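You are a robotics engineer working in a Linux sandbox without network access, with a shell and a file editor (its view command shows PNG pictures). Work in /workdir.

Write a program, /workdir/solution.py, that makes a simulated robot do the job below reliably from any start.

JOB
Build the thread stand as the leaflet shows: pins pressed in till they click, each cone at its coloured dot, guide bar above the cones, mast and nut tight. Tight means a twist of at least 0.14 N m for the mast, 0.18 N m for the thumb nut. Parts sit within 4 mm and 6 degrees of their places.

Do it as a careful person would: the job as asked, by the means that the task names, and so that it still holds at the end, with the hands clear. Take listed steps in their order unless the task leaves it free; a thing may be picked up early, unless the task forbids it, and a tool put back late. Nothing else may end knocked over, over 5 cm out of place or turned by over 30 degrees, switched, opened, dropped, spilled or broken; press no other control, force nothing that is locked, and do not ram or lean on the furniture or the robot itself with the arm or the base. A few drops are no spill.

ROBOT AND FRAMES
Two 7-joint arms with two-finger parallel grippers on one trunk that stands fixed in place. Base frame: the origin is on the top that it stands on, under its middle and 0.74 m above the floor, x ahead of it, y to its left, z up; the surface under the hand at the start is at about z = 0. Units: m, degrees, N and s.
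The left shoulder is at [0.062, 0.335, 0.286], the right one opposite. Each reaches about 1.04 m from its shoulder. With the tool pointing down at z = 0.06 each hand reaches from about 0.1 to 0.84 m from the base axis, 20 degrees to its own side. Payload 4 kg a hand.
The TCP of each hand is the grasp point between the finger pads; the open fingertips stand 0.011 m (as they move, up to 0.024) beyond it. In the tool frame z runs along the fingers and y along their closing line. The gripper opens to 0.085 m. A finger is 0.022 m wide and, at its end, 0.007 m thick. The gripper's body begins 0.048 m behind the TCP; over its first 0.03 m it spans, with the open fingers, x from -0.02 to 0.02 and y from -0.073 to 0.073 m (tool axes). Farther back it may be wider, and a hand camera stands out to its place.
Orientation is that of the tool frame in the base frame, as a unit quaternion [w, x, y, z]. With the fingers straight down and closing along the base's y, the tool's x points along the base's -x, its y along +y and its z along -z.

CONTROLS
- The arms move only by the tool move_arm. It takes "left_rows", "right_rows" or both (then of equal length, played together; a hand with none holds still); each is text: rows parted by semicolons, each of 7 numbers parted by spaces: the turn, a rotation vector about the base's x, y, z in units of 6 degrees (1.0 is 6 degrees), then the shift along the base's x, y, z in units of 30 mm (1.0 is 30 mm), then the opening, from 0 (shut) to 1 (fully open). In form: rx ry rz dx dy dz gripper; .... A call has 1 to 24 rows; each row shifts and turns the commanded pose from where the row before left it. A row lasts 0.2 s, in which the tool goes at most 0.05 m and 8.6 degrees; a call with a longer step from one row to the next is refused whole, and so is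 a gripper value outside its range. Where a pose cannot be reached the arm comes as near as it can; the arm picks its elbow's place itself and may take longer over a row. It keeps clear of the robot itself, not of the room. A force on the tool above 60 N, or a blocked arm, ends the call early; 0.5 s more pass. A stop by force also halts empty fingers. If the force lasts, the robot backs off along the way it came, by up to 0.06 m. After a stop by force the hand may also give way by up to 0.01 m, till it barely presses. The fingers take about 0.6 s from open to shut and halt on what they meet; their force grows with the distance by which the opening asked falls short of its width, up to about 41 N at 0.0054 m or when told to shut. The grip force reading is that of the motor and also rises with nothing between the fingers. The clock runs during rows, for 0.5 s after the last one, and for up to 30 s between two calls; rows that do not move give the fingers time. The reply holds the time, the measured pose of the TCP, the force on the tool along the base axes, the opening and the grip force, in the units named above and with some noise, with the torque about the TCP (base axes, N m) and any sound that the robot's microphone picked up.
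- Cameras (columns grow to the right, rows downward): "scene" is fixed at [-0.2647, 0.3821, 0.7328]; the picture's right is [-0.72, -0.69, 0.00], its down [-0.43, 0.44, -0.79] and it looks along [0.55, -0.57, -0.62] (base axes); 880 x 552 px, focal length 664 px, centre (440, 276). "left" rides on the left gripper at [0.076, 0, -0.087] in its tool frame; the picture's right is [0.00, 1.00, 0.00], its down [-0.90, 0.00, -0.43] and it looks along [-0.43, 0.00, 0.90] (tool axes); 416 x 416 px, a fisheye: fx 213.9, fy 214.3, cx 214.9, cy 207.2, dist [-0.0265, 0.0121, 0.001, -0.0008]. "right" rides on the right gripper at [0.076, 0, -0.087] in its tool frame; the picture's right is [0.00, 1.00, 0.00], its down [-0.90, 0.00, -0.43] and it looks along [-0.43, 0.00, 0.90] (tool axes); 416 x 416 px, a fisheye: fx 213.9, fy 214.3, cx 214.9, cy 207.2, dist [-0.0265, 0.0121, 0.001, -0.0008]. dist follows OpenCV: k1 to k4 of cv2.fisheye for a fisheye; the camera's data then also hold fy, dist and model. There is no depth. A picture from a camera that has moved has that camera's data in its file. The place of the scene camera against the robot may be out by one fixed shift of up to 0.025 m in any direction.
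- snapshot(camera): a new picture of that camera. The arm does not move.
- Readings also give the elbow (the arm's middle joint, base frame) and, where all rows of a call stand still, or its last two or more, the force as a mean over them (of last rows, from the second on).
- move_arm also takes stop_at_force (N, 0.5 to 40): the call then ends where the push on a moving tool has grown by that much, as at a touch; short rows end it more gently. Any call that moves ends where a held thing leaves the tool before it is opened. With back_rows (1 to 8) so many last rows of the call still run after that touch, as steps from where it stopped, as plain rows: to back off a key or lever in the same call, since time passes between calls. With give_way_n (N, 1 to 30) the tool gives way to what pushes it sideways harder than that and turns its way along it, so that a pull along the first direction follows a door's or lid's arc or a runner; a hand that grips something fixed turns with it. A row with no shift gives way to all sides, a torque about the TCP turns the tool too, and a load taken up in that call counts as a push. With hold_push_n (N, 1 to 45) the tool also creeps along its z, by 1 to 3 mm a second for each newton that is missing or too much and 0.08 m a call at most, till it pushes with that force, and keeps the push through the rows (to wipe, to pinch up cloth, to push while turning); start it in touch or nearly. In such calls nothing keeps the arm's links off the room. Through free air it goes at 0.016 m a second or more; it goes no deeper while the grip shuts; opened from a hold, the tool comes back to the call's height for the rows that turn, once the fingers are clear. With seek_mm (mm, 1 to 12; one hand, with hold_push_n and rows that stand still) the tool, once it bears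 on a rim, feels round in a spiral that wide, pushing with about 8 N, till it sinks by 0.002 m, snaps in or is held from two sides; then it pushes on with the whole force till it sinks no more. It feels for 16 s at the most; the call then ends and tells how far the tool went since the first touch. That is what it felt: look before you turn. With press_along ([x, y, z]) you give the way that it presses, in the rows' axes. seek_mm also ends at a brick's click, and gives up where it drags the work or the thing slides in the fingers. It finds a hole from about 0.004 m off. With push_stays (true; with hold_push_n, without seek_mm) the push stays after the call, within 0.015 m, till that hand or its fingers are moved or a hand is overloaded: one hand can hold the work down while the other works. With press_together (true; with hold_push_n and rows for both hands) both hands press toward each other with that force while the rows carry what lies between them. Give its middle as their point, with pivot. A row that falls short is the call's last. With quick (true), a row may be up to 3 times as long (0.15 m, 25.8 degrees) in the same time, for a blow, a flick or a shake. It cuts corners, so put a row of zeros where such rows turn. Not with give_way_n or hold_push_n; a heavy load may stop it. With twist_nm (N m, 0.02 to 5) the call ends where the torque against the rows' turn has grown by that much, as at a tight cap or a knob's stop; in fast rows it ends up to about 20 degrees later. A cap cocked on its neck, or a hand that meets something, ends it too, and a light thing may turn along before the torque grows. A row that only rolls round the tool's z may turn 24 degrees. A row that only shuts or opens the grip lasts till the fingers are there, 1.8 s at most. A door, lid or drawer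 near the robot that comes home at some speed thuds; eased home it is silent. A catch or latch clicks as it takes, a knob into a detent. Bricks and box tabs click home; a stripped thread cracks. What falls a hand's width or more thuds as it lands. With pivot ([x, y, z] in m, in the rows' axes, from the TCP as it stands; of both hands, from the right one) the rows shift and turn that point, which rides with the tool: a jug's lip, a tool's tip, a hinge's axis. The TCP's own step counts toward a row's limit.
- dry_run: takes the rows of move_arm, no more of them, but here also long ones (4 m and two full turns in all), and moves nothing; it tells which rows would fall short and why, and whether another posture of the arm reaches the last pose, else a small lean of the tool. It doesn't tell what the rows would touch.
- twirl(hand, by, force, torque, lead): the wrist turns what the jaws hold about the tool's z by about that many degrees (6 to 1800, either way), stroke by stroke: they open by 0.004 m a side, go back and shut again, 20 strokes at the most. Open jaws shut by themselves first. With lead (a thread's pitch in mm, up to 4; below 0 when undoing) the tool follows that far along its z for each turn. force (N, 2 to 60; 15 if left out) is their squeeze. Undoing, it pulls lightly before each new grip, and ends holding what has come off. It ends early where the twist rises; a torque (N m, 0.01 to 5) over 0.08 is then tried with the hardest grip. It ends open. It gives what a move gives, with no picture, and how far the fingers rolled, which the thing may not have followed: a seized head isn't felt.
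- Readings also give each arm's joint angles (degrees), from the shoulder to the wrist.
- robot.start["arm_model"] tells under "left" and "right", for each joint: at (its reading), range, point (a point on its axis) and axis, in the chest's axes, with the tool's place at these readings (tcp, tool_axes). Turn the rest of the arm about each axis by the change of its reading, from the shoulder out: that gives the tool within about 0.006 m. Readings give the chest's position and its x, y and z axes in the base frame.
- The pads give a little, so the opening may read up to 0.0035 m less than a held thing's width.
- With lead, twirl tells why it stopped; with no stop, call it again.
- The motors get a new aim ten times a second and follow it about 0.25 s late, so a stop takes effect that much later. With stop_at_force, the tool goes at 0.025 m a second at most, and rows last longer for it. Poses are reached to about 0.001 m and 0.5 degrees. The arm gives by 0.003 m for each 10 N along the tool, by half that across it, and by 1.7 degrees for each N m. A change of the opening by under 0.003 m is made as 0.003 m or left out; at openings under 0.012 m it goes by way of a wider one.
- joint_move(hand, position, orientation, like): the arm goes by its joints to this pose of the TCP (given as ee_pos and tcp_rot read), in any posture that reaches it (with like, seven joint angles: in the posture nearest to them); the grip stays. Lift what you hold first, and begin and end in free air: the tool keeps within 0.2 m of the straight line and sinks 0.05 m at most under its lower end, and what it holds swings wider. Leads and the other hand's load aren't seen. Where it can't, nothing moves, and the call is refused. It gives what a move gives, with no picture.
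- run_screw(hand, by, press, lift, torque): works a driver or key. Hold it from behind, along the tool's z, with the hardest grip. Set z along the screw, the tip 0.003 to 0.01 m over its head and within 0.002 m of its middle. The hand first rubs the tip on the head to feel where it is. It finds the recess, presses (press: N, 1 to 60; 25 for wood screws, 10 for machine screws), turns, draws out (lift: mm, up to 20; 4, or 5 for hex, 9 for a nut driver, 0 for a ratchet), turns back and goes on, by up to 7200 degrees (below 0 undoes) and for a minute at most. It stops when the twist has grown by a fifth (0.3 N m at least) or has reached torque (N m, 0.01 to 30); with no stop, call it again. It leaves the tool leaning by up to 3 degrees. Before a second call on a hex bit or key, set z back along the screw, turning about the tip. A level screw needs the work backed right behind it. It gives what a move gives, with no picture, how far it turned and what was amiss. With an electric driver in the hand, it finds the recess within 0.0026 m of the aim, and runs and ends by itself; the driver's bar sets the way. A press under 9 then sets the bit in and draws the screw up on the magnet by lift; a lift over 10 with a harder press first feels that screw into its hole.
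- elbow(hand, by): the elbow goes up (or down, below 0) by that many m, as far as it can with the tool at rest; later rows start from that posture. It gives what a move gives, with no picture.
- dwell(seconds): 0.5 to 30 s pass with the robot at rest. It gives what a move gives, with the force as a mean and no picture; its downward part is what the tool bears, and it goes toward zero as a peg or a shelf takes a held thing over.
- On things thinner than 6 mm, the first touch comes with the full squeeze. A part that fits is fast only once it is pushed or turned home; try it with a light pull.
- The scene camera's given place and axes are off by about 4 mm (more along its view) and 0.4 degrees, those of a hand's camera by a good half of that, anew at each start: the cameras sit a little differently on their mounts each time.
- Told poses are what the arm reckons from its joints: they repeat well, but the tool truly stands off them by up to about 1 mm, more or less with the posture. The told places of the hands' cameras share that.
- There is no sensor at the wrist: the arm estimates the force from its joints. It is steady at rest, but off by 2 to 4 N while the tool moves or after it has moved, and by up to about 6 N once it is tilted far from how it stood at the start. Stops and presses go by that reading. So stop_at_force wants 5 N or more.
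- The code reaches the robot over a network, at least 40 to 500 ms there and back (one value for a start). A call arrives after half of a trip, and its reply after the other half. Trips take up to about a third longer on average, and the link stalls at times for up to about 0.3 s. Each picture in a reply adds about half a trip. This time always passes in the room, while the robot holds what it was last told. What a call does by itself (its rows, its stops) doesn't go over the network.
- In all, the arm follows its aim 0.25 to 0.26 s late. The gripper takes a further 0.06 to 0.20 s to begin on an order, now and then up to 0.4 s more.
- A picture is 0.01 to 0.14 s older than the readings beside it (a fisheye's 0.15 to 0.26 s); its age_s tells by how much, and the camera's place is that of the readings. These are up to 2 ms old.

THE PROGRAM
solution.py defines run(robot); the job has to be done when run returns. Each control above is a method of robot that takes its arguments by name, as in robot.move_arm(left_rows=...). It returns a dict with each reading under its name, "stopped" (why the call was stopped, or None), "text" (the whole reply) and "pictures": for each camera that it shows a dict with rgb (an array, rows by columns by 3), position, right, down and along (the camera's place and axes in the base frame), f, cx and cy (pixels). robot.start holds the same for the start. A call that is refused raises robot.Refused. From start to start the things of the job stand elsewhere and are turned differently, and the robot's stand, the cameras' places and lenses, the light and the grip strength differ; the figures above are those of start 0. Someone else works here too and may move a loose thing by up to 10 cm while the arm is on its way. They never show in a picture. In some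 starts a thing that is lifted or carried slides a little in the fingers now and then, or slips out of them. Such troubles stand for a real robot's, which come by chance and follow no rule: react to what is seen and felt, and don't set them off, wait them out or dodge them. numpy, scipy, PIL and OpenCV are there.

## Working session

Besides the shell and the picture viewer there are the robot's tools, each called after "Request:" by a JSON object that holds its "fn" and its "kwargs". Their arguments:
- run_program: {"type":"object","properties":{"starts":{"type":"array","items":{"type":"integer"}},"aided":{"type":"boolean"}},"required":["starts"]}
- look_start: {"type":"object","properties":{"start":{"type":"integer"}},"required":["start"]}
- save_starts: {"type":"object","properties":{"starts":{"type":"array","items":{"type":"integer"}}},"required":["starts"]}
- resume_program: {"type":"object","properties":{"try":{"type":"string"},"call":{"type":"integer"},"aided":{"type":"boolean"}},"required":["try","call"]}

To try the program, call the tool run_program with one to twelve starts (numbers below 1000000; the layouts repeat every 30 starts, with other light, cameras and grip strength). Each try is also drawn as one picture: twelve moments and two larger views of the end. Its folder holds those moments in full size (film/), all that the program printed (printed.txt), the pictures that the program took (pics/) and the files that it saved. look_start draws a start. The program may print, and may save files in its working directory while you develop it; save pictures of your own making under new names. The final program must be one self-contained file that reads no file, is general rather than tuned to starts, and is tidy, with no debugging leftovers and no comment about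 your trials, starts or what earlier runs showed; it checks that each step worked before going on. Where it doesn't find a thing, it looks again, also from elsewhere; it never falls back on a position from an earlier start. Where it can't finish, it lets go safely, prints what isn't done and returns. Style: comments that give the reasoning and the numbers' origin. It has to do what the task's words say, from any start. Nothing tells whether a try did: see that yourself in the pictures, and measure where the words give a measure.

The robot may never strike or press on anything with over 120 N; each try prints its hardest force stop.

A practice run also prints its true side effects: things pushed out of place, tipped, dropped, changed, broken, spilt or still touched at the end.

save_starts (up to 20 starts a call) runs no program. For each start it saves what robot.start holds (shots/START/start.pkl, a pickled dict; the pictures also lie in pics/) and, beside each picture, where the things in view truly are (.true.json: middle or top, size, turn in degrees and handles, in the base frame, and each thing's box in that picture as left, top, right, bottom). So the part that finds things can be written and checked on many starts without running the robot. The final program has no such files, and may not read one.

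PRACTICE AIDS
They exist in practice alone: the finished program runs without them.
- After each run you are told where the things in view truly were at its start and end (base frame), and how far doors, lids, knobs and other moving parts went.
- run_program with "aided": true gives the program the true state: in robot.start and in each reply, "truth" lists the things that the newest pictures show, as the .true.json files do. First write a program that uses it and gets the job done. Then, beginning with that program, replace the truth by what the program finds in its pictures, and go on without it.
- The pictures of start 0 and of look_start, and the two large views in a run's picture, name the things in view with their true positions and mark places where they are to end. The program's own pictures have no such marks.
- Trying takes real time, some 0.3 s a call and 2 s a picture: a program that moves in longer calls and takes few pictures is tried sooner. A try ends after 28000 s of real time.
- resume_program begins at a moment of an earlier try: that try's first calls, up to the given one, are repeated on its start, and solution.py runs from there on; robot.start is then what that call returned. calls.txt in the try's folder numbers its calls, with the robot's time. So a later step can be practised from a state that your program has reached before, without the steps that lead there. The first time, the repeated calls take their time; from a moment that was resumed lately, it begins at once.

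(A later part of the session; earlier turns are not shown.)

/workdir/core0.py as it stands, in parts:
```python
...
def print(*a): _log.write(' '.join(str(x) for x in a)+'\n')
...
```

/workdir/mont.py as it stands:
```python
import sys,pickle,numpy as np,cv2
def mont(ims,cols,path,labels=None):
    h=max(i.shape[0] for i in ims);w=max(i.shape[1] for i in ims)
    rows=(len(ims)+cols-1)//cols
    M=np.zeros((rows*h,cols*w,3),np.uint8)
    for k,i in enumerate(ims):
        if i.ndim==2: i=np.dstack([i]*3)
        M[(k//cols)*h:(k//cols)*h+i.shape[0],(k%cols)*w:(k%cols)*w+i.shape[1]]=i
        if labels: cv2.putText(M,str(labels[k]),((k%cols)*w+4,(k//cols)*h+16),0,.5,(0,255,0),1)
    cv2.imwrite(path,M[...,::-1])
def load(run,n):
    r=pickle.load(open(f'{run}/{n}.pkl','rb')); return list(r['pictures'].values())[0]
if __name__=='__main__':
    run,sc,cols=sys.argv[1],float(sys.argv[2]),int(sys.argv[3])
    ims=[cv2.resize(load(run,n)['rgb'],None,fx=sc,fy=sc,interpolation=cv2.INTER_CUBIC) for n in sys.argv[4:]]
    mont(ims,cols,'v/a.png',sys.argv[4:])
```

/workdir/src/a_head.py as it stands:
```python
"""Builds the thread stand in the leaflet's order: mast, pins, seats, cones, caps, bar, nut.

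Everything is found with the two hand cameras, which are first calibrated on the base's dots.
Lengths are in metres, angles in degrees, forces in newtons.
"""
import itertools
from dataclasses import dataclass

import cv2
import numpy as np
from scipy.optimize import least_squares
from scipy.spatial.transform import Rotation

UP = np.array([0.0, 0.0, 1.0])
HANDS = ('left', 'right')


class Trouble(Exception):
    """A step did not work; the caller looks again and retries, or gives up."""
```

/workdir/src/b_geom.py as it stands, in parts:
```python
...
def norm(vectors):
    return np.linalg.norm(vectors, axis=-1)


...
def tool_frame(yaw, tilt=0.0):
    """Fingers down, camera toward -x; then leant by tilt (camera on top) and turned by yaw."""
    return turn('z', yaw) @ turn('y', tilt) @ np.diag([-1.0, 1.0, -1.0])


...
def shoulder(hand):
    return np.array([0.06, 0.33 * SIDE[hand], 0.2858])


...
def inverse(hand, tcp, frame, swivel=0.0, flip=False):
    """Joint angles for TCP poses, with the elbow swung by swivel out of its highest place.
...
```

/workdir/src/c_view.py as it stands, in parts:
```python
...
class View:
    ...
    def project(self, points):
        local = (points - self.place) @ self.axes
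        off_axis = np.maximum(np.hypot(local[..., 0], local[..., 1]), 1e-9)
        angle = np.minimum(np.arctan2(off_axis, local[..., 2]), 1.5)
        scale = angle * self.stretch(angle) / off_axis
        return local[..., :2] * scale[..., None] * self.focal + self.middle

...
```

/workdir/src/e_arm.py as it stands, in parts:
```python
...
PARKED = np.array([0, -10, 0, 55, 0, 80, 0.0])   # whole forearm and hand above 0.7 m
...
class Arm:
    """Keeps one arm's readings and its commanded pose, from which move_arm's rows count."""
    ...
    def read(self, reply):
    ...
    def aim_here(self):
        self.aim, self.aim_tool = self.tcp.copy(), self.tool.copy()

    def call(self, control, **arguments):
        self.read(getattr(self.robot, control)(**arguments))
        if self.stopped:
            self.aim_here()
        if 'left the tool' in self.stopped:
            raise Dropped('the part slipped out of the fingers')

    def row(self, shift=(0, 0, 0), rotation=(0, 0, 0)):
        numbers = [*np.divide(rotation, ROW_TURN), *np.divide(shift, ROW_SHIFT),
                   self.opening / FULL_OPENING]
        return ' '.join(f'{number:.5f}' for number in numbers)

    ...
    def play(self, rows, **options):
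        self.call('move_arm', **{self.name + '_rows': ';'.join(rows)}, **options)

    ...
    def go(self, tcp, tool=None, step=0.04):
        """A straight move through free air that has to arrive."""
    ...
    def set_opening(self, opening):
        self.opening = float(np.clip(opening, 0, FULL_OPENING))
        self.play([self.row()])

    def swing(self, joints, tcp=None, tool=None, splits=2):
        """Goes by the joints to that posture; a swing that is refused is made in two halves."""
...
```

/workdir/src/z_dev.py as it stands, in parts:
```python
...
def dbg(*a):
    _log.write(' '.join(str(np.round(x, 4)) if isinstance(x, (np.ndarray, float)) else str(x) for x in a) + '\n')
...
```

Request:
{"fn": "run_program", "kwargs": {"starts": [4]}}

```text
start 4: the program ran to its end; ended at 124 s after 78 calls; force stops 0; side effects: none; picture: runs/013_start4/film.png
truly, at the start (base frame, m): thread stand base middle [0.245, 0.111, 0.015], turned 107.0 degrees; cone seat middle [0.31, 0.317, 0.007], turned -97.0 degrees; thread cone middle [0.377, -0.288, 0.031], turned -45.0 degrees; spool cap middle [0.466, 0.422, 0.008], turned 154.0 degrees; cone seat middle [0.232, 0.408, 0.007], turned -90.0 degrees; thread cone middle [0.366, -0.109, 0.031], turned -68.0 degrees; spool cap middle [0.45, 0.332, 0.008], turned 19.0 degrees; cone seat middle [0.309, 0.413, 0.007], turned -94.0 degrees; thread cone middle [0.41, -0.189, 0.031], turned 150.0 degrees; spool cap middle [0.12, 0.413, 0.008], turned 96.0 degrees; cone seat middle [0.181, 0.326, 0.007], turned -4.0 degrees; thread cone middle [0.134, -0.162, 0.031], turned -103.0 degrees; spool cap middle [0.379, 0.277, 0.008], turned -164.0 degrees; guide bar middle [0.386, 0.072, 0.006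], turned -85.0 degrees; mast middle [0.468, -0.045, 0.098], turned 165.0 degrees; spool pin middle [0.479, 0.202, 0.053], turned 170.0 degrees
truly, at the end (base frame, m): thread stand base middle [0.245, 0.111, 0.015], turned 107.0 degrees; cone seat middle [0.31, 0.317, 0.007], turned -97.0 degrees; thread cone middle [0.377, -0.288, 0.031], turned -45.0 degrees; spool cap middle [0.466, 0.422, 0.008], turned 154.0 degrees; cone seat middle [0.232, 0.408, 0.007], turned -90.0 degrees; thread cone middle [0.366, -0.109, 0.031], turned -68.0 degrees; spool cap middle [0.45, 0.332, 0.008], turned 19.0 degrees; cone seat middle [0.309, 0.413, 0.007], turned -94.0 degrees; thread cone middle [0.41, -0.189, 0.031], turned 150.0 degrees; spool cap middle [0.12, 0.413, 0.008], turned 96.0 degrees; cone seat middle [0.181, 0.326, 0.007], turned -4.0 degrees; thread cone middle [0.134, -0.162, 0.031], turned -103.0 degrees; spool cap middle [0.379, 0.277, 0.008], turned -164.0 degrees; guide bar middle [0.386, 0.072, 0.006], turned -85.0 degrees; mast middle [0.468, -0.045, 0.098], turned 165.0 degrees; spool pin middle [0.479, 0.202, 0.053], turned 170.0 degrees
```

```bash
cd /workdir; cat $(ls -d runs/*_start4|tail -1)/log.txt
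```

```text
0.34 0 130 [-49,10,2,112,0,57,1] d[-48,16,2,118,-1,46,1] d[-48,23,2,123,-2,34,2] still[-48,23,2,123,-2,34,2] slow[-50,25,0,124,0,31,0] up[-49,10,1,112,0,57,0]
0.31 0 130 [-49,7,1,117,0,56,0] d[-49,13,2,124,0,44,1] d[-50,21,0,128,0,31,0] still[-50,21,0,128,0,31,0] slow[-50,22,0,129,0,29,0] up[-50,6,0,117,0,56,0]
0.29 0 130 [-50,4,0,120,0,56,0] d[-50,10,1,127,0,43,0] d[-49,19,1,132,-1,30,1] still[-49,19,1,132,-1,29,1] slow[-49,20,1,132,-1,27,1] up[-48,4,2,120,0,56,0]
0.27 0 130 [-48,1,2,123,0,56,0] d[-48,8,3,130,0,42,1] d[-48,17,3,135,-2,28,2] still[-48,17,3,135,-2,28,2] slow[-48,19,2,136,-2,25,2] up[-47,1,4,123,0,56,0]
0.245 0 130 [-46,-2,4,126,0,56,0] d[-46,5,4,134,0,42,1] d[-50,15,0,139,0,26,0] still[-50,15,0,139,0,26,0] slow[-50,17,0,140,0,23,0] up[-49,-2,1,126,0,56,0]
0.29 0 40 [-46,4,4,120,-1,56,-89] d[-46,10,5,127,-2,43,-88] d[-49,19,2,132,-2,29,-88] still[-49,19,2,132,-2,29,-88] slow[-49,20,2,133,-2,27,-87] up[-47,4,4,120,0,56,-89]
0.36 0 -30 [-46,13,5,109,-1,58,-159] d[-48,18,3,115,-1,46,-159] d[-48,25,3,120,-2,35,-158] still[-48,25,3,120,-2,35,-158] slow[-47,26,3,120,-2,33,-158] up[-47,13,4,109,-1,58,-159]
0.36 0 -38 [-46,13,6,109,-1,58,-166] d[-48,18,3,115,-1,47,-167] d[-44,25,7,120,-5,35,-163] still[-44,25,7,120,-5,35,-163] slow[-42,27,11,121,-8,34,-159] up[-37,13,16,110,-4,58,-164]
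0.15 30 -10 [-30,8,0,126,10,76,-165] d[-29,16,1,131,11,62,-168] d[-27,26,3,135,12,48,-170] still[-27,26,3,135,12,48,-170] slow[-19,28,14,136,7,45,-163] up[-15,7,16,126,9,75,-162]
0.11 30 -10 [-24,3,3,131,9,75,-168] d[-26,12,0,137,10,60,-171] d[-23,24,5,142,10,44,-172] still[-23,23,5,142,10,44,-172] slow[-15,26,15,142,5,41,-165] up[-10,2,17,131,8,75,-166]
0.45 35 130 [-51,8,0,129,-2,9,2] d[-52,17,-2,134,-2,-6,2] d[-52,28,-2,138,-2,-21,2] still[-52,28,-2,138,-2,-20,2] slow[-52,30,-2,138,-2,-23,2] up[-51,8,-1,129,-2,8,2]
0.6 30 -10 the right arm cannot swing there: it found no way there; nothing moved
0.7 0 130 the right arm cannot swing there: it found no way there; nothing moved
```

```bash
cd /workdir; grep -h -B1 twirl runs/00[5-9]*/log.txt runs/010*/log.txt | sed -E 's/ F \[.*\] w / w /' | cut -c1-400
```

```text
snap j 1.6 | t 39.0 [0.271, -0.0302, 0.0597] [0.321, 0.663, 0.558, -0.383] w 0.0851 0.1 J [18.5, 56.2, -2.5, 137.7, -108.1, 61.3, 15.9] stop None []
twirl {'by': 360, 'force': 15, 'lead': 1.0, 'torque': 0.2} 36.6 | t 82.8 [0.2442, -0.135, 0.162] [-0.001, -0.001, 1.0, 0.001] w 0.0361 0.0 J [113.0, 37.1, 99.7, 131.6, -41.9, 63.1, -168.8] stop None ['fingers rolled: 360.0', 'strokes: 3']
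--
snap l 1.2 | t 85.1 [0.2709, -0.0301, 0.0597] [0.321, 0.663, 0.558, -0.383] w 0.0851 0.0 J [18.5, 56.2, -2.5, 137.7, -108.1, 61.3, 15.9] stop None []
twirl {'by': 1800, 'force': 15, 'lead': 1.0, 'torque': 0.2} 73.8 | t 175.5 [0.2455, -0.1347, 0.1585] [-0.001, 0.986, 0.168, -0.006] w 0.0361 0.0 J [83.0, 9.6, 42.8, 130.7, -10.1, 43.3, -13.8] stop None ['fingers rolled: 700.0', 'strokes: 5']
--
jm [0.35, 0.2, 0.3] None 5.1 | t 186.1 [0.35, 0.1998, 0.2998] [0.001, 0.0, 1.0, 0.001] w 0.0851 0.0 J [132.2, -30.1, 77.6, 106.9, 29.8, 81.5, 118.6] stop None [] []
twirl {'by': 120, 'force': 15, 'lead': 1.0, 'torque': 0.2} 8.9 | t 194.3 [0.2445, -0.1361, 0.1581] [-0.007, -0.639, 0.769, 0.002] w 0.0361 0.0 J [77.8, 9.0, 36.5, 130.7, -8.4, 43.1, -136.0] stop None ['fingers rolled: 120.0', 'strokes: 2'] ['left_mean force[1.36, 0.48, -0.05]', 'right_mean force[-0.86, -1.24, 0.61]']
--
jm [0.35, 0.2, 0.3] [24.1, 2.6, -0.0, 105.4, 0.0, 72.1, -144.1] 4.3 | t 184.6 [0.3501, 0.2008, 0.2997] [0.002, 0.5, 0.866, -0.001] w 0.0851 0.0 J [27.2, 2.3, 3.6, 105.6, -0.3, 71.9, -143.5] stop None [] []
twirl {'by': 720, 'force': 15, 'lead': 1.0, 'torque': 0.2} 43.2 | t 236.1 [0.2453, -0.1346, 0.1575] [0.003, 0.854, 0.52, -0.013] w 0.0361 0.0 J [76.4, 9.8, 34.8, 129.9, -8.1, 43.8, 26.7] stop the twist at the wrist rose to the torque asked for ['fingers rolled: 351.0', 'strokes: 5', 'stopped: the twist at the wrist rose to the torque asked for'] []
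--
snap t0 1.9 | t 237.1 [0.2453, -0.1346, 0.1575] [0.003, 0.854, 0.52, -0.013] w 0.0361 0.1 J [76.4, 9.8, 34.8, 129.9, -8.1, 43.8, 26.7] stop None [] []
twirl {'by': 720, 'force': 15, 'lead': 1.0, 'torque': 0.2} 9.1 | t 248.8 [0.2452, -0.1345, 0.1576] [0.005, 0.865, 0.502, -0.011] w 0.0361 0.0 J [76.1, 9.7, 34.1, 129.9, -7.5, 43.7, 23.4] stop the twist at the wrist rose to the torque asked for ['fingers rolled: 2.0', 'strokes: 2', 'stopped: the twist at the wrist rose to the torque asked for'] []
--
snap t1 1.4 | t 249.9 [0.2451, -0.1345, 0.1575] [0.005, 0.865, 0.502, -0.011] w 0.0361 0.0 J [76.1, 9.7, 34.1, 129.9, -7.5, 43.7, 23.4] stop None [] []
twirl {'by': 720, 'force': 15, 'lead': 1.0, 'torque': 0.2} 9.5 | t 261.5 [0.2451, -0.1344, 0.1576] [0.006, 0.881, 0.472, -0.011] w 0.0363 0.1 J [75.8, 9.6, 33.5, 129.9, -7.2, 43.7, 19.1] stop the twist at the wrist rose to the torque asked for ['fingers rolled: 2.0', 'strokes: 2', 'stopped: the twist at the wrist rose to the torque asked for'] []
--
snap t2 1.5 | t 262.6 [0.2451, -0.1344, 0.1576] [0.006, 0.881, 0.472, -0.011] w 0.0363 0.0 J [75.8, 9.6, 33.5, 129.9, -7.2, 43.7, 19.1] stop None [] []
twirl {'by': 720, 'force': 15, 'lead': 1.0, 'torque': 0.2} 8.7 | t 273.9 [0.245, -0.1346, 0.1576] [0.006, 0.884, 0.467, -0.012] w 0.0363 0.0 J [75.1, 9.6, 32.7, 129.9, -6.9, 43.7, 18.1] stop the twist at the wrist rose to the torque asked for ['fingers rolled: 0.0', 'strokes: 2', 'stopped: the twist at the wrist rose to the torque asked for'] []
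--
snap i 2.2 | t 436.9 [0.2454, -0.135, 0.2128] [0.003, 0.707, -0.707, -0.004] w 0.0 33.0 J [66.2, 30.6, -2.6, 83.0, 0.9, 66.6, 21.2] stop None [] []
twirl {'by': 720, 'force': 15, 'lead': 1.0, 'torque': 0.25} 2.8 | t 439.1 [0.2454, -0.135, 0.2128] [0.003, 0.707, -0.707, -0.004] w 0.0 33.1 J [66.2, 30.6, -2.6, 83.0, 0.9, 66.6, 21.2] stop the jaws are shut, and hold nothing ['fingers rolled: 0.0', 'strokes: 0', 'stopped: the jaws are shut, and hold nothing'] []
--
[{'name': 'thread stand base', 'centre': [0.245, -0.135, 0.015], 'size': [0.31, 0.085, 0.03], 'yaw': -90.0, 'tilt': 0, 'foot_top_z': [0.0, 0.03]}, {'name': 'guide bar', 'centre': [0.245, -0.134, 0.172], 'size': [0.276, 0.018, 0.012], 'yaw': -90.0, 'tilt': 0, 'foot_top_z': [0.166, 0.178]}, {'name': 'mast', 'centre': [0.245, -0.135, 0.102], 'size': [0.025, 0.025, 0.172], 'yaw': 164.0, 'tilt': 0, 'fo
twirl {'by': 720, 'force': 15, 'lead': 1.0, 'torque': 0.25} 3.2 | t 442.8 [0.2454, -0.135, 0.2128] [0.003, 0.707, -0.707, -0.004] w 0.0 33.0 J [66.2, 30.6, -2.6, 83.0, 0.9, 66.6, 21.2] stop the jaws are shut, and hold nothing ['fingers rolled: 0.0', 'strokes: 0', 'stopped: the jaws are shut, and hold nothing'] []
--
[{'name': 'thread stand base', 'centre': [0.245, -0.135, 0.015], 'size': [0.31, 0.085, 0.03], 'yaw': -90.0, 'tilt': 0, 'foot_top_z': [0.0, 0.03]}, {'name': 'guide bar', 'centre': [0.245, -0.134, 0.172], 'size': [0.276, 0.018, 0.012], 'yaw': -90.0, 'tilt': 0, 'foot_top_z': [0.166, 0.178]}, {'name': 'mast', 'centre': [0.245, -0.135, 0.102], 'size': [0.025, 0.025, 0.172], 'yaw': 164.0, 'tilt': 0, 'fo
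twirl {'by': 720, 'force': 15, 'lead': 1.0, 'torque': 0.25} 2.7 | t 446.3 [0.2454, -0.135, 0.2128] [0.003, 0.707, -0.707, -0.004] w 0.0 32.6 J [66.2, 30.6, -2.6, 83.0, 0.9, 66.6, 21.2] stop the jaws are shut, and hold nothing ['fingers rolled: 0.0', 'strokes: 0', 'stopped: the jaws are shut, and hold nothing'] []
--
[{'name': 'thread stand base', 'centre': [0.245, -0.135, 0.015], 'size': [0.31, 0.085, 0.03], 'yaw': -90.0, 'tilt': 0, 'foot_top_z': [0.0, 0.03]}, {'name': 'guide bar', 'centre': [0.245, -0.134, 0.172], 'size': [0.276, 0.018, 0.012], 'yaw': -90.0, 'tilt': 0, 'foot_top_z': [0.166, 0.178]}, {'name': 'mast', 'centre': [0.245, -0.135, 0.102], 'size': [0.025, 0.025, 0.172], 'yaw': 164.0, 'tilt': 0, 'fo
twirl {'by': 720, 'force': 15, 'lead': 1.0, 'torque': 0.25} 2.7 | t 449.8 [0.2454, -0.135, 0.2128] [0.003, 0.707, -0.707, -0.003] w 0.0 33.6 J [66.2, 30.6, -2.6, 83.0, 0.9, 66.6, 21.2] stop the jaws are shut, and hold nothing ['fingers rolled: 0.0', 'strokes: 0', 'stopped: the jaws are shut, and hold nothing'] []
--
[{'name': 'thread stand base', 'centre': [0.245, -0.135, 0.015], 'size': [0.31, 0.085, 0.03], 'yaw': -90.0, 'tilt': 0, 'foot_top_z': [0.0, 0.03]}, {'name': 'guide bar', 'centre': [0.245, -0.134, 0.172], 'size': [0.276, 0.018, 0.012], 'yaw': -90.0, 'tilt': 0, 'foot_top_z': [0.166, 0.178]}, {'name': 'mast', 'centre': [0.245, -0.135, 0.102], 'size': [0.025, 0.025, 0.172], 'yaw': 164.0, 'tilt': 0, 'fo
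twirl {'by': 720, 'force': 15, 'lead': 1.0, 'torque': 0.25} 2.7 | t 453.4 [0.2454, -0.135, 0.2128] [0.003, 0.707, -0.707, -0.003] w 0.0 32.7 J [66.2, 30.6, -2.6, 83.0, 0.9, 66.6, 21.2] stop the jaws are shut, and hold nothing ['fingers rolled: 0.0', 'strokes: 0', 'stopped: the jaws are shut, and hold nothing'] []
--
[{'name': 'thread stand base', 'centre': [0.245, -0.135, 0.015], 'size': [0.31, 0.085, 0.03], 'yaw': -90.0, 'tilt': 0, 'foot_top_z': [0.0, 0.03]}, {'name': 'guide bar', 'centre': [0.245, -0.134, 0.172], 'size': [0.276, 0.018, 0.012], 'yaw': -90.0, 'tilt': 0, 'foot_top_z': [0.166, 0.178]}, {'name': 'mast', 'centre': [0.245, -0.135, 0.102], 'size': [0.025, 0.025, 0.172], 'yaw': 164.0, 'tilt': 0, 'fo
twirl {'by': 720, 'force': 15, 'lead': 1.0, 'torque': 0.25} 2.4 | t 456.9 [0.2454, -0.135, 0.2128] [0.003, 0.707, -0.707, -0.003] w 0.0 33.2 J [66.2, 30.6, -2.6, 83.0, 0.9, 66.6, 21.2] stop the jaws are shut, and hold nothing ['fingers rolled: 0.0', 'strokes: 0', 'stopped: the jaws are shut, and hold nothing'] []
--
[{'name': 'thread stand base', 'centre': [0.245, -0.135, 0.015], 'size': [0.31, 0.085, 0.03], 'yaw': -90.0, 'tilt': 0, 'foot_top_z': [0.0, 0.03]}, {'name': 'guide bar', 'centre': [0.245, -0.134, 0.172], 'size': [0.276, 0.018, 0.012], 'yaw': -90.0, 'tilt': 0, 'foot_top_z': [0.166, 0.178]}, {'name': 'mast', 'centre': [0.245, -0.135, 0.102], 'size': [0.025, 0.025, 0.172], 'yaw': 164.0, 'tilt': 0, 'fo
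twirl {'by': 60, 'force': 15, 'lead': 1.0, 'torque': 0.35} 2.5 | t 460.3 [0.2454, -0.1351, 0.2128] [0.003, 0.707, -0.707, -0.003] w 0.0 32.8 J [66.2, 30.6, -2.6, 83.0, 0.9, 66.6, 21.2] stop the jaws are shut, and hold nothing ['fingers rolled: 0.0', 'strokes: 0', 'stopped: the jaws are shut, and hold nothing'] []
[{'name': 'thread stand base', 'centre': [0.245, -0.135, 0.015], 'size': [0.31, 0.085, 0.03], 'yaw': -90.0, 'tilt': 0, 'foot_top_z': [0.0, 0.03]}, {'name': 'guide bar', 'centre': [0.245, -0.134, 0.172], 'size': [0.276, 0.018, 0.012], 'yaw': -90.0, 'tilt': 0, 'foot_top_z': [0.166, 0.178]}, {'name': 'mast', 'centre': [0.245, -0.135, 0.102], 'size': [0.025, 0.025, 0.172], 'yaw': 164.0, 'tilt': 0, 'fo
twirl {'by': 60, 'force': 15, 'lead': 1.0, 'torque': 0.5} 2.7 | t 462.6 [0.2454, -0.1351, 0.2128] [0.003, 0.707, -0.707, -0.003] w 0.0 32.7 J [66.2, 30.6, -2.6, 83.0, 0.9, 66.6, 21.2] stop the jaws are shut, and hold nothing ['fingers rolled: 0.0', 'strokes: 0', 'stopped: the jaws are shut, and hold nothing'] []
[{'name': 'thread stand base', 'centre': [0.245, -0.135, 0.015], 'size': [0.31, 0.085, 0.03], 'yaw': -90.0, 'tilt': 0, 'foot_top_z': [0.0, 0.03]}, {'name': 'guide bar', 'centre': [0.245, -0.134, 0.172], 'size': [0.276, 0.018, 0.012], 'yaw': -90.0, 'tilt': 0, 'foot_top_z': [0.166, 0.178]}, {'name': 'mast', 'centre': [0.245, -0.135, 0.102], 'size': [0.025, 0.025, 0.172], 'yaw': 164.0, 'tilt': 0, 'fo
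twirl {'by': 60, 'force': 15, 'lead': 1.0, 'torque': 1.0} 2.6 | t 464.9 [0.2454, -0.1351, 0.2128] [0.003, 0.707, -0.707, -0.003] w 0.0 32.8 J [66.2, 30.6, -2.6, 83.0, 0.9, 66.6, 21.2] stop the jaws are shut, and hold nothing ['fingers rolled: 0.0', 'strokes: 0', 'stopped: the jaws are shut, and hold nothing'] []
--
snap i 2.3 | t 447.5 [0.2446, -0.1348, 0.2134] [0.0, -0.705, 0.71, 0.0] w 0.026 40.7 J [66.7, 30.4, -2.4, 83.2, 1.3, 66.4, 21.2] stop None [] []
twirl {'by': 720, 'force': 15, 'lead': 1.0, 'torque': 0.25} 57.7 | t 496.9 [0.2446, -0.135, 0.2116] [0.006, 0.709, 0.705, -0.001] w 0.0391 0.1 J [35.4, 44.6, -62.7, 82.8, 40.3, 76.3, 169.9] stop None ['fingers rolled: 720.0', 'strokes: 5'] []
--
[(-90.0, [0.245, -0.135, 0.015]), (-90.0, [0.245, -0.134, 0.172]), (164.0, [0.245, -0.135, 0.102])]
twirl {'by': 720, 'force': 15, 'lead': 1.0, 'torque': 0.25} 60.6 | t 556.5 [0.2448, -0.1348, 0.2102] [0.001, 0.706, 0.708, -0.009] w 0.0391 0.1 J [34.0, 45.9, -65.0, 82.9, 41.3, 76.7, 169.0] stop None ['fingers rolled: 720.0', 'strokes: 5'] []
--
[(-90.0, [0.245, -0.135, 0.015]), (-90.0, [0.246, -0.134, 0.172]), (164.0, [0.245, -0.135, 0.102])]
twirl {'by': 720, 'force': 15, 'lead': 1.0, 'torque': 0.25} 75.2 | t 625.3 [0.2447, -0.1348, 0.209] [-0.004, 0.373, 0.928, -0.005] w 0.0391 0.0 J [38.0, 41.4, -54.4, 82.7, 33.5, 73.0, 128.8] stop the twist at the wrist rose to the torque asked for ['fingers rolled: 695.0', 'strokes: 6', 'stopped: the twist at the wrist rose to the torque asked for'] []
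--
[(-90.0, [0.245, -0.135, 0.015]), (-88.0, [0.246, -0.134, 0.172]), (166.0, [0.245, -0.135, 0.102])]
twirl {'by': 60, 'force': 15, 'lead': 1.0, 'torque': 0.35} 13.2 | t 638.2 [0.2448, -0.1349, 0.2088] [-0.004, 0.453, 0.891, -0.003] w 0.0391 0.0 J [37.3, 42.5, -56.6, 82.4, 35.3, 74.1, 137.5] stop the twist at the wrist rose to the torque asked for ['fingers rolled: 2.0', 'strokes: 2', 'stopped: the twist at the wrist rose to the torque asked for'] []
[(-90.0, [0.245, -0.135, 0.015]), (-90.0, [0.246, -0.134, 0.172]), (164.0, [0.245, -0.135, 0.102])]
twirl {'by': 60, 'force': 15, 'lead': 1.0, 'torque': 0.5} 13.7 | t 649.8 [0.2448, -0.1349, 0.2086] [-0.004, 0.52, 0.854, -0.002] w 0.0391 0.0 J [36.8, 43.4, -58.6, 82.2, 36.9, 75.1, 145.0] stop the twist at the wrist rose to the torque asked for ['fingers rolled: 1.0', 'strokes: 2', 'stopped: the twist at the wrist rose to the torque asked for'] []
[(-90.0, [0.245, -0.135, 0.015]), (-90.0, [0.246, -0.134, 0.172]), (164.0, [0.245, -0.135, 0.102])]
twirl {'by': 60, 'force': 15, 'lead': 1.0, 'torque': 1.0} 16.9 | t 664.7 [0.245, -0.1351, 0.2087] [-0.004, 0.51, 0.86, -0.001] w 0.0396 0.2 J [37.1, 43.3, -58.0, 82.0, 36.5, 75.2, 144.0] stop None ['fingers rolled: 60.0', 'strokes: 2'] []
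```

```bash
cd /workdir; cat > src/x_elbow.py <<'E'
def run(robot):
    R=Arm(robot,'right'); L=Arm(robot,'left')
    q=PARKED.copy(); q[6]=L.joints[6]; L.swing(q)
    R.set_opening(.04)
    def P(h,z,az=-50): return shoulder('right')*[1,1,0]+np.array([h*np.cos(np.radians(az)),h*np.sin(np.radians(az)),z])
    def J(): return str(R.joints.round(0).astype(int).tolist()).replace(' ','')
    def clock(): return robot.dwell(seconds=.5)['clock']
    for h,z in [(.26,.16),(.40,.16)]:
      for n in (4,12):
        for sg in (1,-1):
            T=tool_frame(130-sg*45); p=P(h,z)
            R.swing(inverse('right',p,T),p,T); out=[J()]; t=clock()
            R.play([R.row(rotation=(0,0,sg*90/n))]*n); out+=[J(),round(clock()-t,1)]
            dbg(h,z,n,sg,*out)
    m=np.array([t for t in robot.start['truth'] if t['name']=='mast'][0]['centre'])
    d=m-shoulder('right'); az=np.degrees(np.arctan2(d[1],d[0]))
    for j7,by in ((100,200),(100,140),(0,300),(-60,150)):
        T=tool_frame(az+180+j7); p=np.array([m[0],m[1],.25])
        R.swing(inverse('right',p,T),p,T); R.go([m[0],m[1],.16]); a=J(); t=clock()
        R.call('twirl',hand='right',by=by,force=15,torque=.3); R.aim_here()
        dbg('twirl',by,a,J(),round(clock()-t,1),R.text.split('\n')[-3:]); R.opening=R.width
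        R.go(p)
E
cat src/a_head.py src/b_geom.py src/c_view.py src/e_arm.py src/z_dev.py src/x_elbow.py > solution.py
```

```text
(no output)
```

Request:
{"fn": "run_program", "kwargs": {"starts": [4], "aided": true}}

```text
start 4: the program ran to its end; ended at 167 s after 58 calls; force stops 0; side effects: none; picture: runs/014_start4/film.png
truly, at the start (base frame, m): thread stand base middle [0.245, 0.111, 0.015], turned 107.0 degrees; cone seat middle [0.31, 0.317, 0.007], turned -97.0 degrees; thread cone middle [0.377, -0.288, 0.031], turned -45.0 degrees; spool cap middle [0.466, 0.422, 0.008], turned 154.0 degrees; cone seat middle [0.232, 0.408, 0.007], turned -90.0 degrees; thread cone middle [0.366, -0.109, 0.031], turned -68.0 degrees; spool cap middle [0.45, 0.332, 0.008], turned 19.0 degrees; cone seat middle [0.309, 0.413, 0.007], turned -94.0 degrees; thread cone middle [0.41, -0.189, 0.031], turned 150.0 degrees; spool cap middle [0.12, 0.413, 0.008], turned 96.0 degrees; cone seat middle [0.181, 0.326, 0.007], turned -4.0 degrees; thread cone middle [0.134, -0.162, 0.031], turned -103.0 degrees; spool cap middle [0.379, 0.277, 0.008], turned -164.0 degrees; guide bar middle [0.386, 0.072, 0.006], turned -85.0 degrees; mast middle [0.468, -0.045, 0.098], turned 165.0 degrees; spool pin middle [0.479, 0.202, 0.053], turned 170.0 degrees
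truly, at the end (base frame, m): thread stand base middle [0.245, 0.111, 0.015], turned 107.0 degrees; cone seat middle [0.31, 0.317, 0.007], turned -97.0 degrees; thread cone middle [0.377, -0.288, 0.031], turned -45.0 degrees; spool cap middle [0.466, 0.422, 0.008], turned 154.0 degrees; cone seat middle [0.232, 0.408, 0.007], turned -90.0 degrees; thread cone middle [0.366, -0.109, 0.031], turned -68.0 degrees; spool cap middle [0.45, 0.332, 0.008], turned 19.0 degrees; cone seat middle [0.309, 0.413, 0.007], turned -94.0 degrees; thread cone middle [0.41, -0.189, 0.031], turned 150.0 degrees; spool cap middle [0.12, 0.413, 0.008], turned 96.0 degrees; cone seat middle [0.181, 0.326, 0.007], turned -4.0 degrees; thread cone middle [0.134, -0.162, 0.031], turned -103.0 degrees; spool cap middle [0.379, 0.277, 0.008], turned -164.0 degrees; guide bar middle [0.386, 0.072, 0.006], turned -85.0 degrees; mast middle [0.47, -0.045, 0.098], turned 95.0 degrees; spool pin middle [0.479, 0.202, 0.053], turned 170.0 degrees
```

```bash
cd /workdir; cut -c1-250 $(ls -d runs/*_start4|tail -1)/log.txt
```

```text
0.26 0.16 4 1 [-48,7,4,131,-1,42,-43] [-105,17,-66,130,22,45,20] 2.8
0.26 0.16 4 -1 [-51,7,-1,131,1,42,44] [4,10,63,133,-13,43,-27] 2.9
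0.26 0.16 12 1 [-51,7,0,131,0,42,-45] [-58,7,-9,131,2,42,43] 4.0
0.26 0.16 12 -1 [-54,7,-4,131,1,42,44] [-43,7,8,132,-2,42,-43] 4.1
0.4 0.16 4 1 [-49,23,2,108,0,49,-44] [-92,40,-67,107,42,62,4] 2.8
0.4 0.16 4 -1 [-50,22,0,108,0,49,46] [-4,37,70,110,-40,62,-4] 2.8
0.4 0.16 12 1 [-48,22,2,108,-1,49,-44] [-65,24,-20,108,11,50,34] 4.0
0.4 0.16 12 -1 [-50,23,-1,108,1,50,44] [-34,23,22,109,-11,50,-34] 4.0
twirl 200 [34,34,-1,88,1,58,100] [53,35,29,90,-19,60,-84] 10.8 ['chest axes: [[1.0, 0.0, 0.0], [0.0, 1.0, 0.0], [0.0, 0.0, 1.0]]', 'fingers rolled: 200.0', 'strokes: 2']
twirl 140 [34,33,0,89,0,58,100] [46,34,18,89,-12,59,-30] 9.6 ['chest axes: [[1.0, 0.0, 0.0], [0.0, 1.0, 0.0], [0.0, 0.0, 1.0]]', 'fingers rolled: 140.0', 'strokes: 2']
twirl 300 [34,33,0,89,0,58,0] [51,34,26,90,-17,59,-106] 22.5 ['chest axes: [[1.0, 0.0, 0.0], [0.0, 1.0, 0.0], [0.0, 0.0, 1.0]]', 'fingers rolled: 300.0', 'strokes: 3']
twirl 150 [35,33,0,89,0,58,-60] [44,34,14,89,-9,58,-82] 18.4 ['chest axes: [[1.0, 0.0, 0.0], [0.0, 1.0, 0.0], [0.0, 0.0, 1.0]]', 'fingers rolled: 150.0', 'strokes: 3']
```

```bash
cd /workdir; cat > dv.py <<'E'
import pickle,glob,sys,os,numpy as np,cv2
from mont import mont
def recs(run): return [pickle.load(open(f,'rb')) for f in sorted(glob.glob(f'{run}/p[0-9][0-9][0-9].pkl'))]
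def rec(run,k): return pickle.load(open(f'{run}/p{k:03d}.pkl','rb'))
def lib(*mods):
    g={}; exec(compile(''.join(open(f'/workdir/src/{m}.py').read()+'\n\n' for m in mods),'lib','exec'),g); g.setdefault('dbg',lambda *a:None); return g
def view(g,r,mount=None):
    h=r['hand']; w,x,y,z=r['read'][h+'_tcp_rot']
    v=g['View'](r['pic'],np.array(r['read'][h+'_ee_pos']),g['Rotation'].from_quat([x,y,z,w]).as_matrix(),r['read'][h+'_width'],np.zeros(6) if mount is None else mount); v.tag=r['tag']; v.hand=h; v.truth=r['truth']; return v
if __name__=='__main__':
    run,sc,cols=sys.argv[1],float(sys.argv[2]),int(sys.argv[3]); ks=[int(a) for a in sys.argv[4:]]
    rs=[rec(run,k) for k in ks]
    mont([cv2.resize(r['pic']['rgb'],None,fx=sc,fy=sc,interpolation=cv2.INTER_CUBIC) for r in rs],cols,'v/a.png',[f"{k} {r['tag']}" for k,r in zip(ks,rs)])
E
python3 - <<'E'
from dv import *
ims=[]
for s in (1,2):
    rs=recs(f'runs/012_start{s}')
    ims+=[r['pic']['rgb'][:330] for r in rs if r['tag']=='survey']
for s in (1,2,22):
    rs=recs(f'runs/012_start{s}')
    ims+=[cv2.resize(r['pic']['rgb'][110:275,110:318],None,fx=2,fy=2,interpolation=cv2.INTER_CUBIC) for r in rs if r['tag'] in('mast','pin')]
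mont(ims,3,'v/a.png')
E
```

```text
(no output)
```

View /workdir/v/a.png

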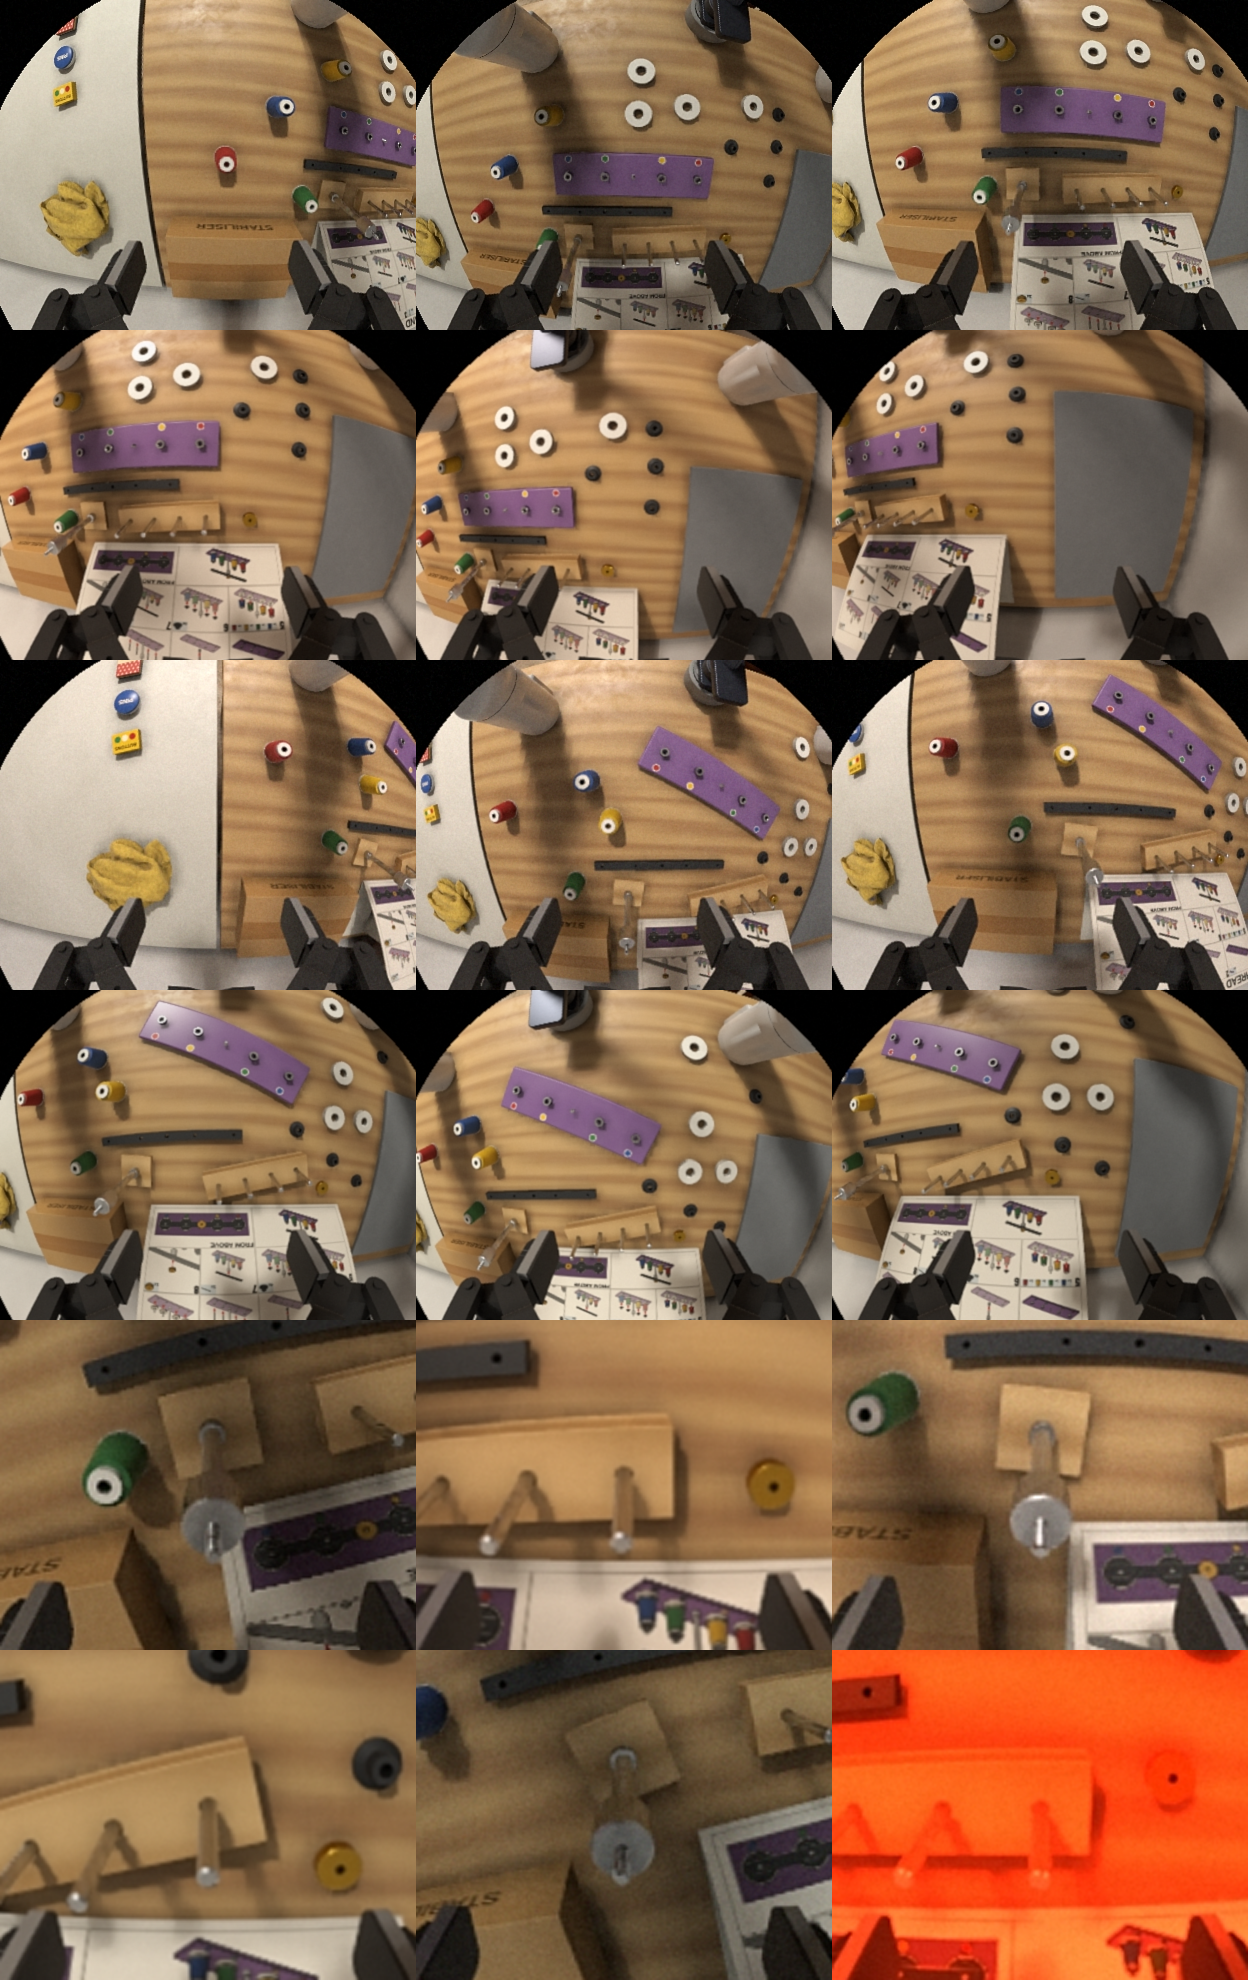

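```bash
cd /workdir; cat >> dv.py <<'E'
def shot_views(g,s):
    d=pickle.load(open(f'/workdir/shots/{s}/start.pkl','rb')); out=[]
    for h in ('left','right'):
        out.append(view(g,dict(pic=d['pictures'][h],hand=h,read=d,tag=f'{s}{h[0]}',truth=None)))
    return out
def truth(s):
    import json; th={}
    for c in ['scene','left','right']:
        for t in json.load(open(f'/workdir/shots/{s%30}/pics/000_{c}.true.json'))['things']: th[(t['name'],tuple(t['centre']))]=t
    o={}
    for t in th.values(): o.setdefault(t['name'],[]).append(t)
    return o
SHOTS=sorted(int(s) for s in os.listdir('/workdir/shots'))
E
python3 - <<'E'
s=open('/workdir/dv.py').read(); i=s.index("if __name__"); j=s.index("def shot_views"); open('/workdir/dv.py','w').write(s[:i]+s[j:]+s[i:j])
E
cat > /tmp/col.py <<'E'
import sys; sys.path.insert(0,'/workdir')
from dv import *
g=lib('a_head','b_geom','c_view')
def smp(v,P):
    uv=v.project(P).reshape(-1,2); ok=(np.hypot(*(uv-v.middle).T)<200)&(uv[:,1]<235)&(uv[:,1]>3)
    if ok.mean()<.5 and len(uv)<200: return None
    uv=uv[ok].round().astype(int).clip(0,415); return np.median(v.rgb[uv[:,1],uv[:,0]],0)
a=np.radians(np.arange(0,360,20)); C=np.c_[np.cos(a),np.sin(a),0*a]
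res={}
for s in SHOTS:
    T=truth(s)
    for v in shot_views(g,s):
        if v.tag=='22l': continue
        G=np.stack(np.meshgrid(np.arange(.1,.45,.01),np.arange(-.45,.25,.01),[0.]),-1).reshape(-1,3)
        wood=smp(v,G); res.setdefault('wood',[]).append(np.log(wood+1))
        def add(n,P):
            if np.hypot(*(P.mean(0)-v.place)[:2])>.3: return
            c=smp(v,P)
            if c is not None: res.setdefault(n,[]).append(np.log(c+1)-np.log(wood+1))
        for t in T['cone seat']: add('seat',np.array([*t['centre'][:2],.013])+C*.017)
        for t in T['spool cap']: add('cap',np.array([*t['centre'][:2],.006])+C*.011)
        for k,t in enumerate(T['thread cone']):
            add('conetop',np.array([*t['centre'][:2],.062])+C*.009)
            d=v.place-t['centre']; d[2]=0
            if np.linalg.norm(d)>.1:
                P=np.array([*t['centre'][:2],.025])+d/np.linalg.norm(d)*.019+C*.003; c=smp(v,P)
                if c is not None and np.linalg.norm(d)<.3:
                    l=np.log(c+1)-np.log(wood+1); n='blue' if l[2]-l[1]>.5 and l[1]>l[0] else 'green' if l[1]-l[0]>.3 else 'red' if l[0]-l[1]>.4 else 'yellow'
                    add(n,P)
        t=T['thread stand base'][0]; y=np.radians(t['yaw']); u=np.array([np.cos(y),np.sin(y),0]); w=np.array([-u[1],u[0],0])
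        add('base',np.array([*t['centre'][:2],.016])+np.linspace(-.14,.14,20)[:,None]*u+.025*w)
        for n,x in (('dotr',-.1225),('doty',-.0525),('dotg',.0525),('dotb',.1225)): add(n,np.array([*t['centre'][:2],.016])+x*u-.03*w+C*.001)
        t=T['guide bar'][0]; y=np.radians(t['yaw']); u=np.array([np.cos(y),np.sin(y),0]); add('bar',np.array([*t['centre'][:2],.012])+np.linspace(-.1,.1,20)[:,None]*u)
        add('masttop',np.array([*T['mast'][0]['centre'][:2],.162])+C*.007); add('pintop',np.array([*T['spool pin'][0]['centre'][:2],.1])+C*.001)
for n,r in res.items():
    r=np.array(r); f=np.c_[r[:,1],r[:,0]-r[:,1],r[:,2]-r[:,1]]
    print(f'{n:8}{len(r):4} rgb',np.median(r,0).round(2),' G',np.percentile(f[:,0],[3,50,97]).round(2),'R-G',np.percentile(f[:,1],[3,50,97]).round(2),'B-G',np.percentile(f[:,2],[3,50,97]).round(2))
for s in (1,2):
    for r in recs(f'runs/012_start{s}')[-3:]:
        if r['tag']=='pin':
            v=view(g,r); im=np.log(v.rgb+1.); p={1:(287,193),2:(281,218)}[s]; print('nut',(im[p[1]-6:p[1]-3,p[0]-3:p[0]+3].mean((0,1))-np.median(im[130:170,260:300],(0,1))).round(2))
E
python3 /tmp/col.py
```

```text
wood      99 rgb [4.99 4.73 4.38]  G [4.3  4.73 5.05] R-G [0.19 0.25 0.31] B-G [-0.45 -0.32 -0.2 ]
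seat     105 rgb [0.34 0.56 0.82]  G [0.27 0.56 0.65] R-G [-0.25 -0.21 -0.17] B-G [0.2  0.26 0.34]
cap      135 rgb [-1.09 -0.94 -0.76]  G [-1.41 -0.94 -0.55] R-G [-0.22 -0.15 -0.06] B-G [0.03 0.19 0.32]
base      57 rgb [-0.17 -0.23  0.41]  G [-0.36 -0.23  0.11] R-G [-0.08  0.04  0.08] B-G [0.47 0.62 0.71]
bar       73 rgb [-1.06 -0.84 -0.6 ]  G [-1.05 -0.84 -0.59] R-G [-0.25 -0.22 -0.17] B-G [0.1  0.25 0.36]
pintop    56 rgb [-0.14 -0.04  0.11]  G [-0.39 -0.04  0.21] R-G [-0.21 -0.12  0.  ] B-G [-0.1   0.16  0.27]
conetop  156 rgb [0.43 0.63 0.88]  G [-0.26  0.63  0.89] R-G [-0.29 -0.22 -0.06] B-G [0.02 0.23 0.35]
yellow    31 rgb [-0.25 -0.35 -1.37]  G [-0.92 -0.35 -0.  ] R-G [-0.23  0.09  0.16] B-G [-1.37 -1.02  0.39]
dotb      45 rgb [-0.49 -0.3   0.16]  G [-0.96 -0.3   0.4 ] R-G [-0.41 -0.2  -0.02] B-G [0.34 0.5  0.66]
masttop   49 rgb [-0.17  0.04  0.29]  G [-0.13  0.04  0.26] R-G [-0.24 -0.21 -0.17] B-G [0.11 0.25 0.34]
dotr      40 rgb [ 0.16 -0.12  0.25]  G [-0.61 -0.12  0.41] R-G [-0.08  0.21  0.58] B-G [0.19 0.29 0.47]
doty      43 rgb [0.32 0.44 0.44]  G [-0.05  0.44  0.57] R-G [-0.2  -0.11 -0.04] B-G [-0.44  0.01  0.4 ]
red       29 rgb [-0.4  -1.22 -1.29]  G [-1.66 -1.22 -0.65] R-G [0.66 0.84 0.98] B-G [-0.32 -0.05  0.1 ]
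dotg      46 rgb [-0.53 -0.29 -0.09]  G [-0.73 -0.29  0.37] R-G [-0.56 -0.28 -0.07] B-G [-0.18  0.19  0.42]
green     33 rgb [-1.1  -0.62 -0.84]  G [-1.   -0.62 -0.04] R-G [-0.76 -0.53 -0.35] B-G [-0.44 -0.33  0.44]
blue      26 rgb [-1.32 -0.94 -0.34]  G [-1.36 -0.94 -0.61] R-G [-0.52 -0.37 -0.25] B-G [0.51 0.62 0.73]
nut [-0.29 -0.36 -1.18]
nut [-0.19 -0.27 -1.13]
```

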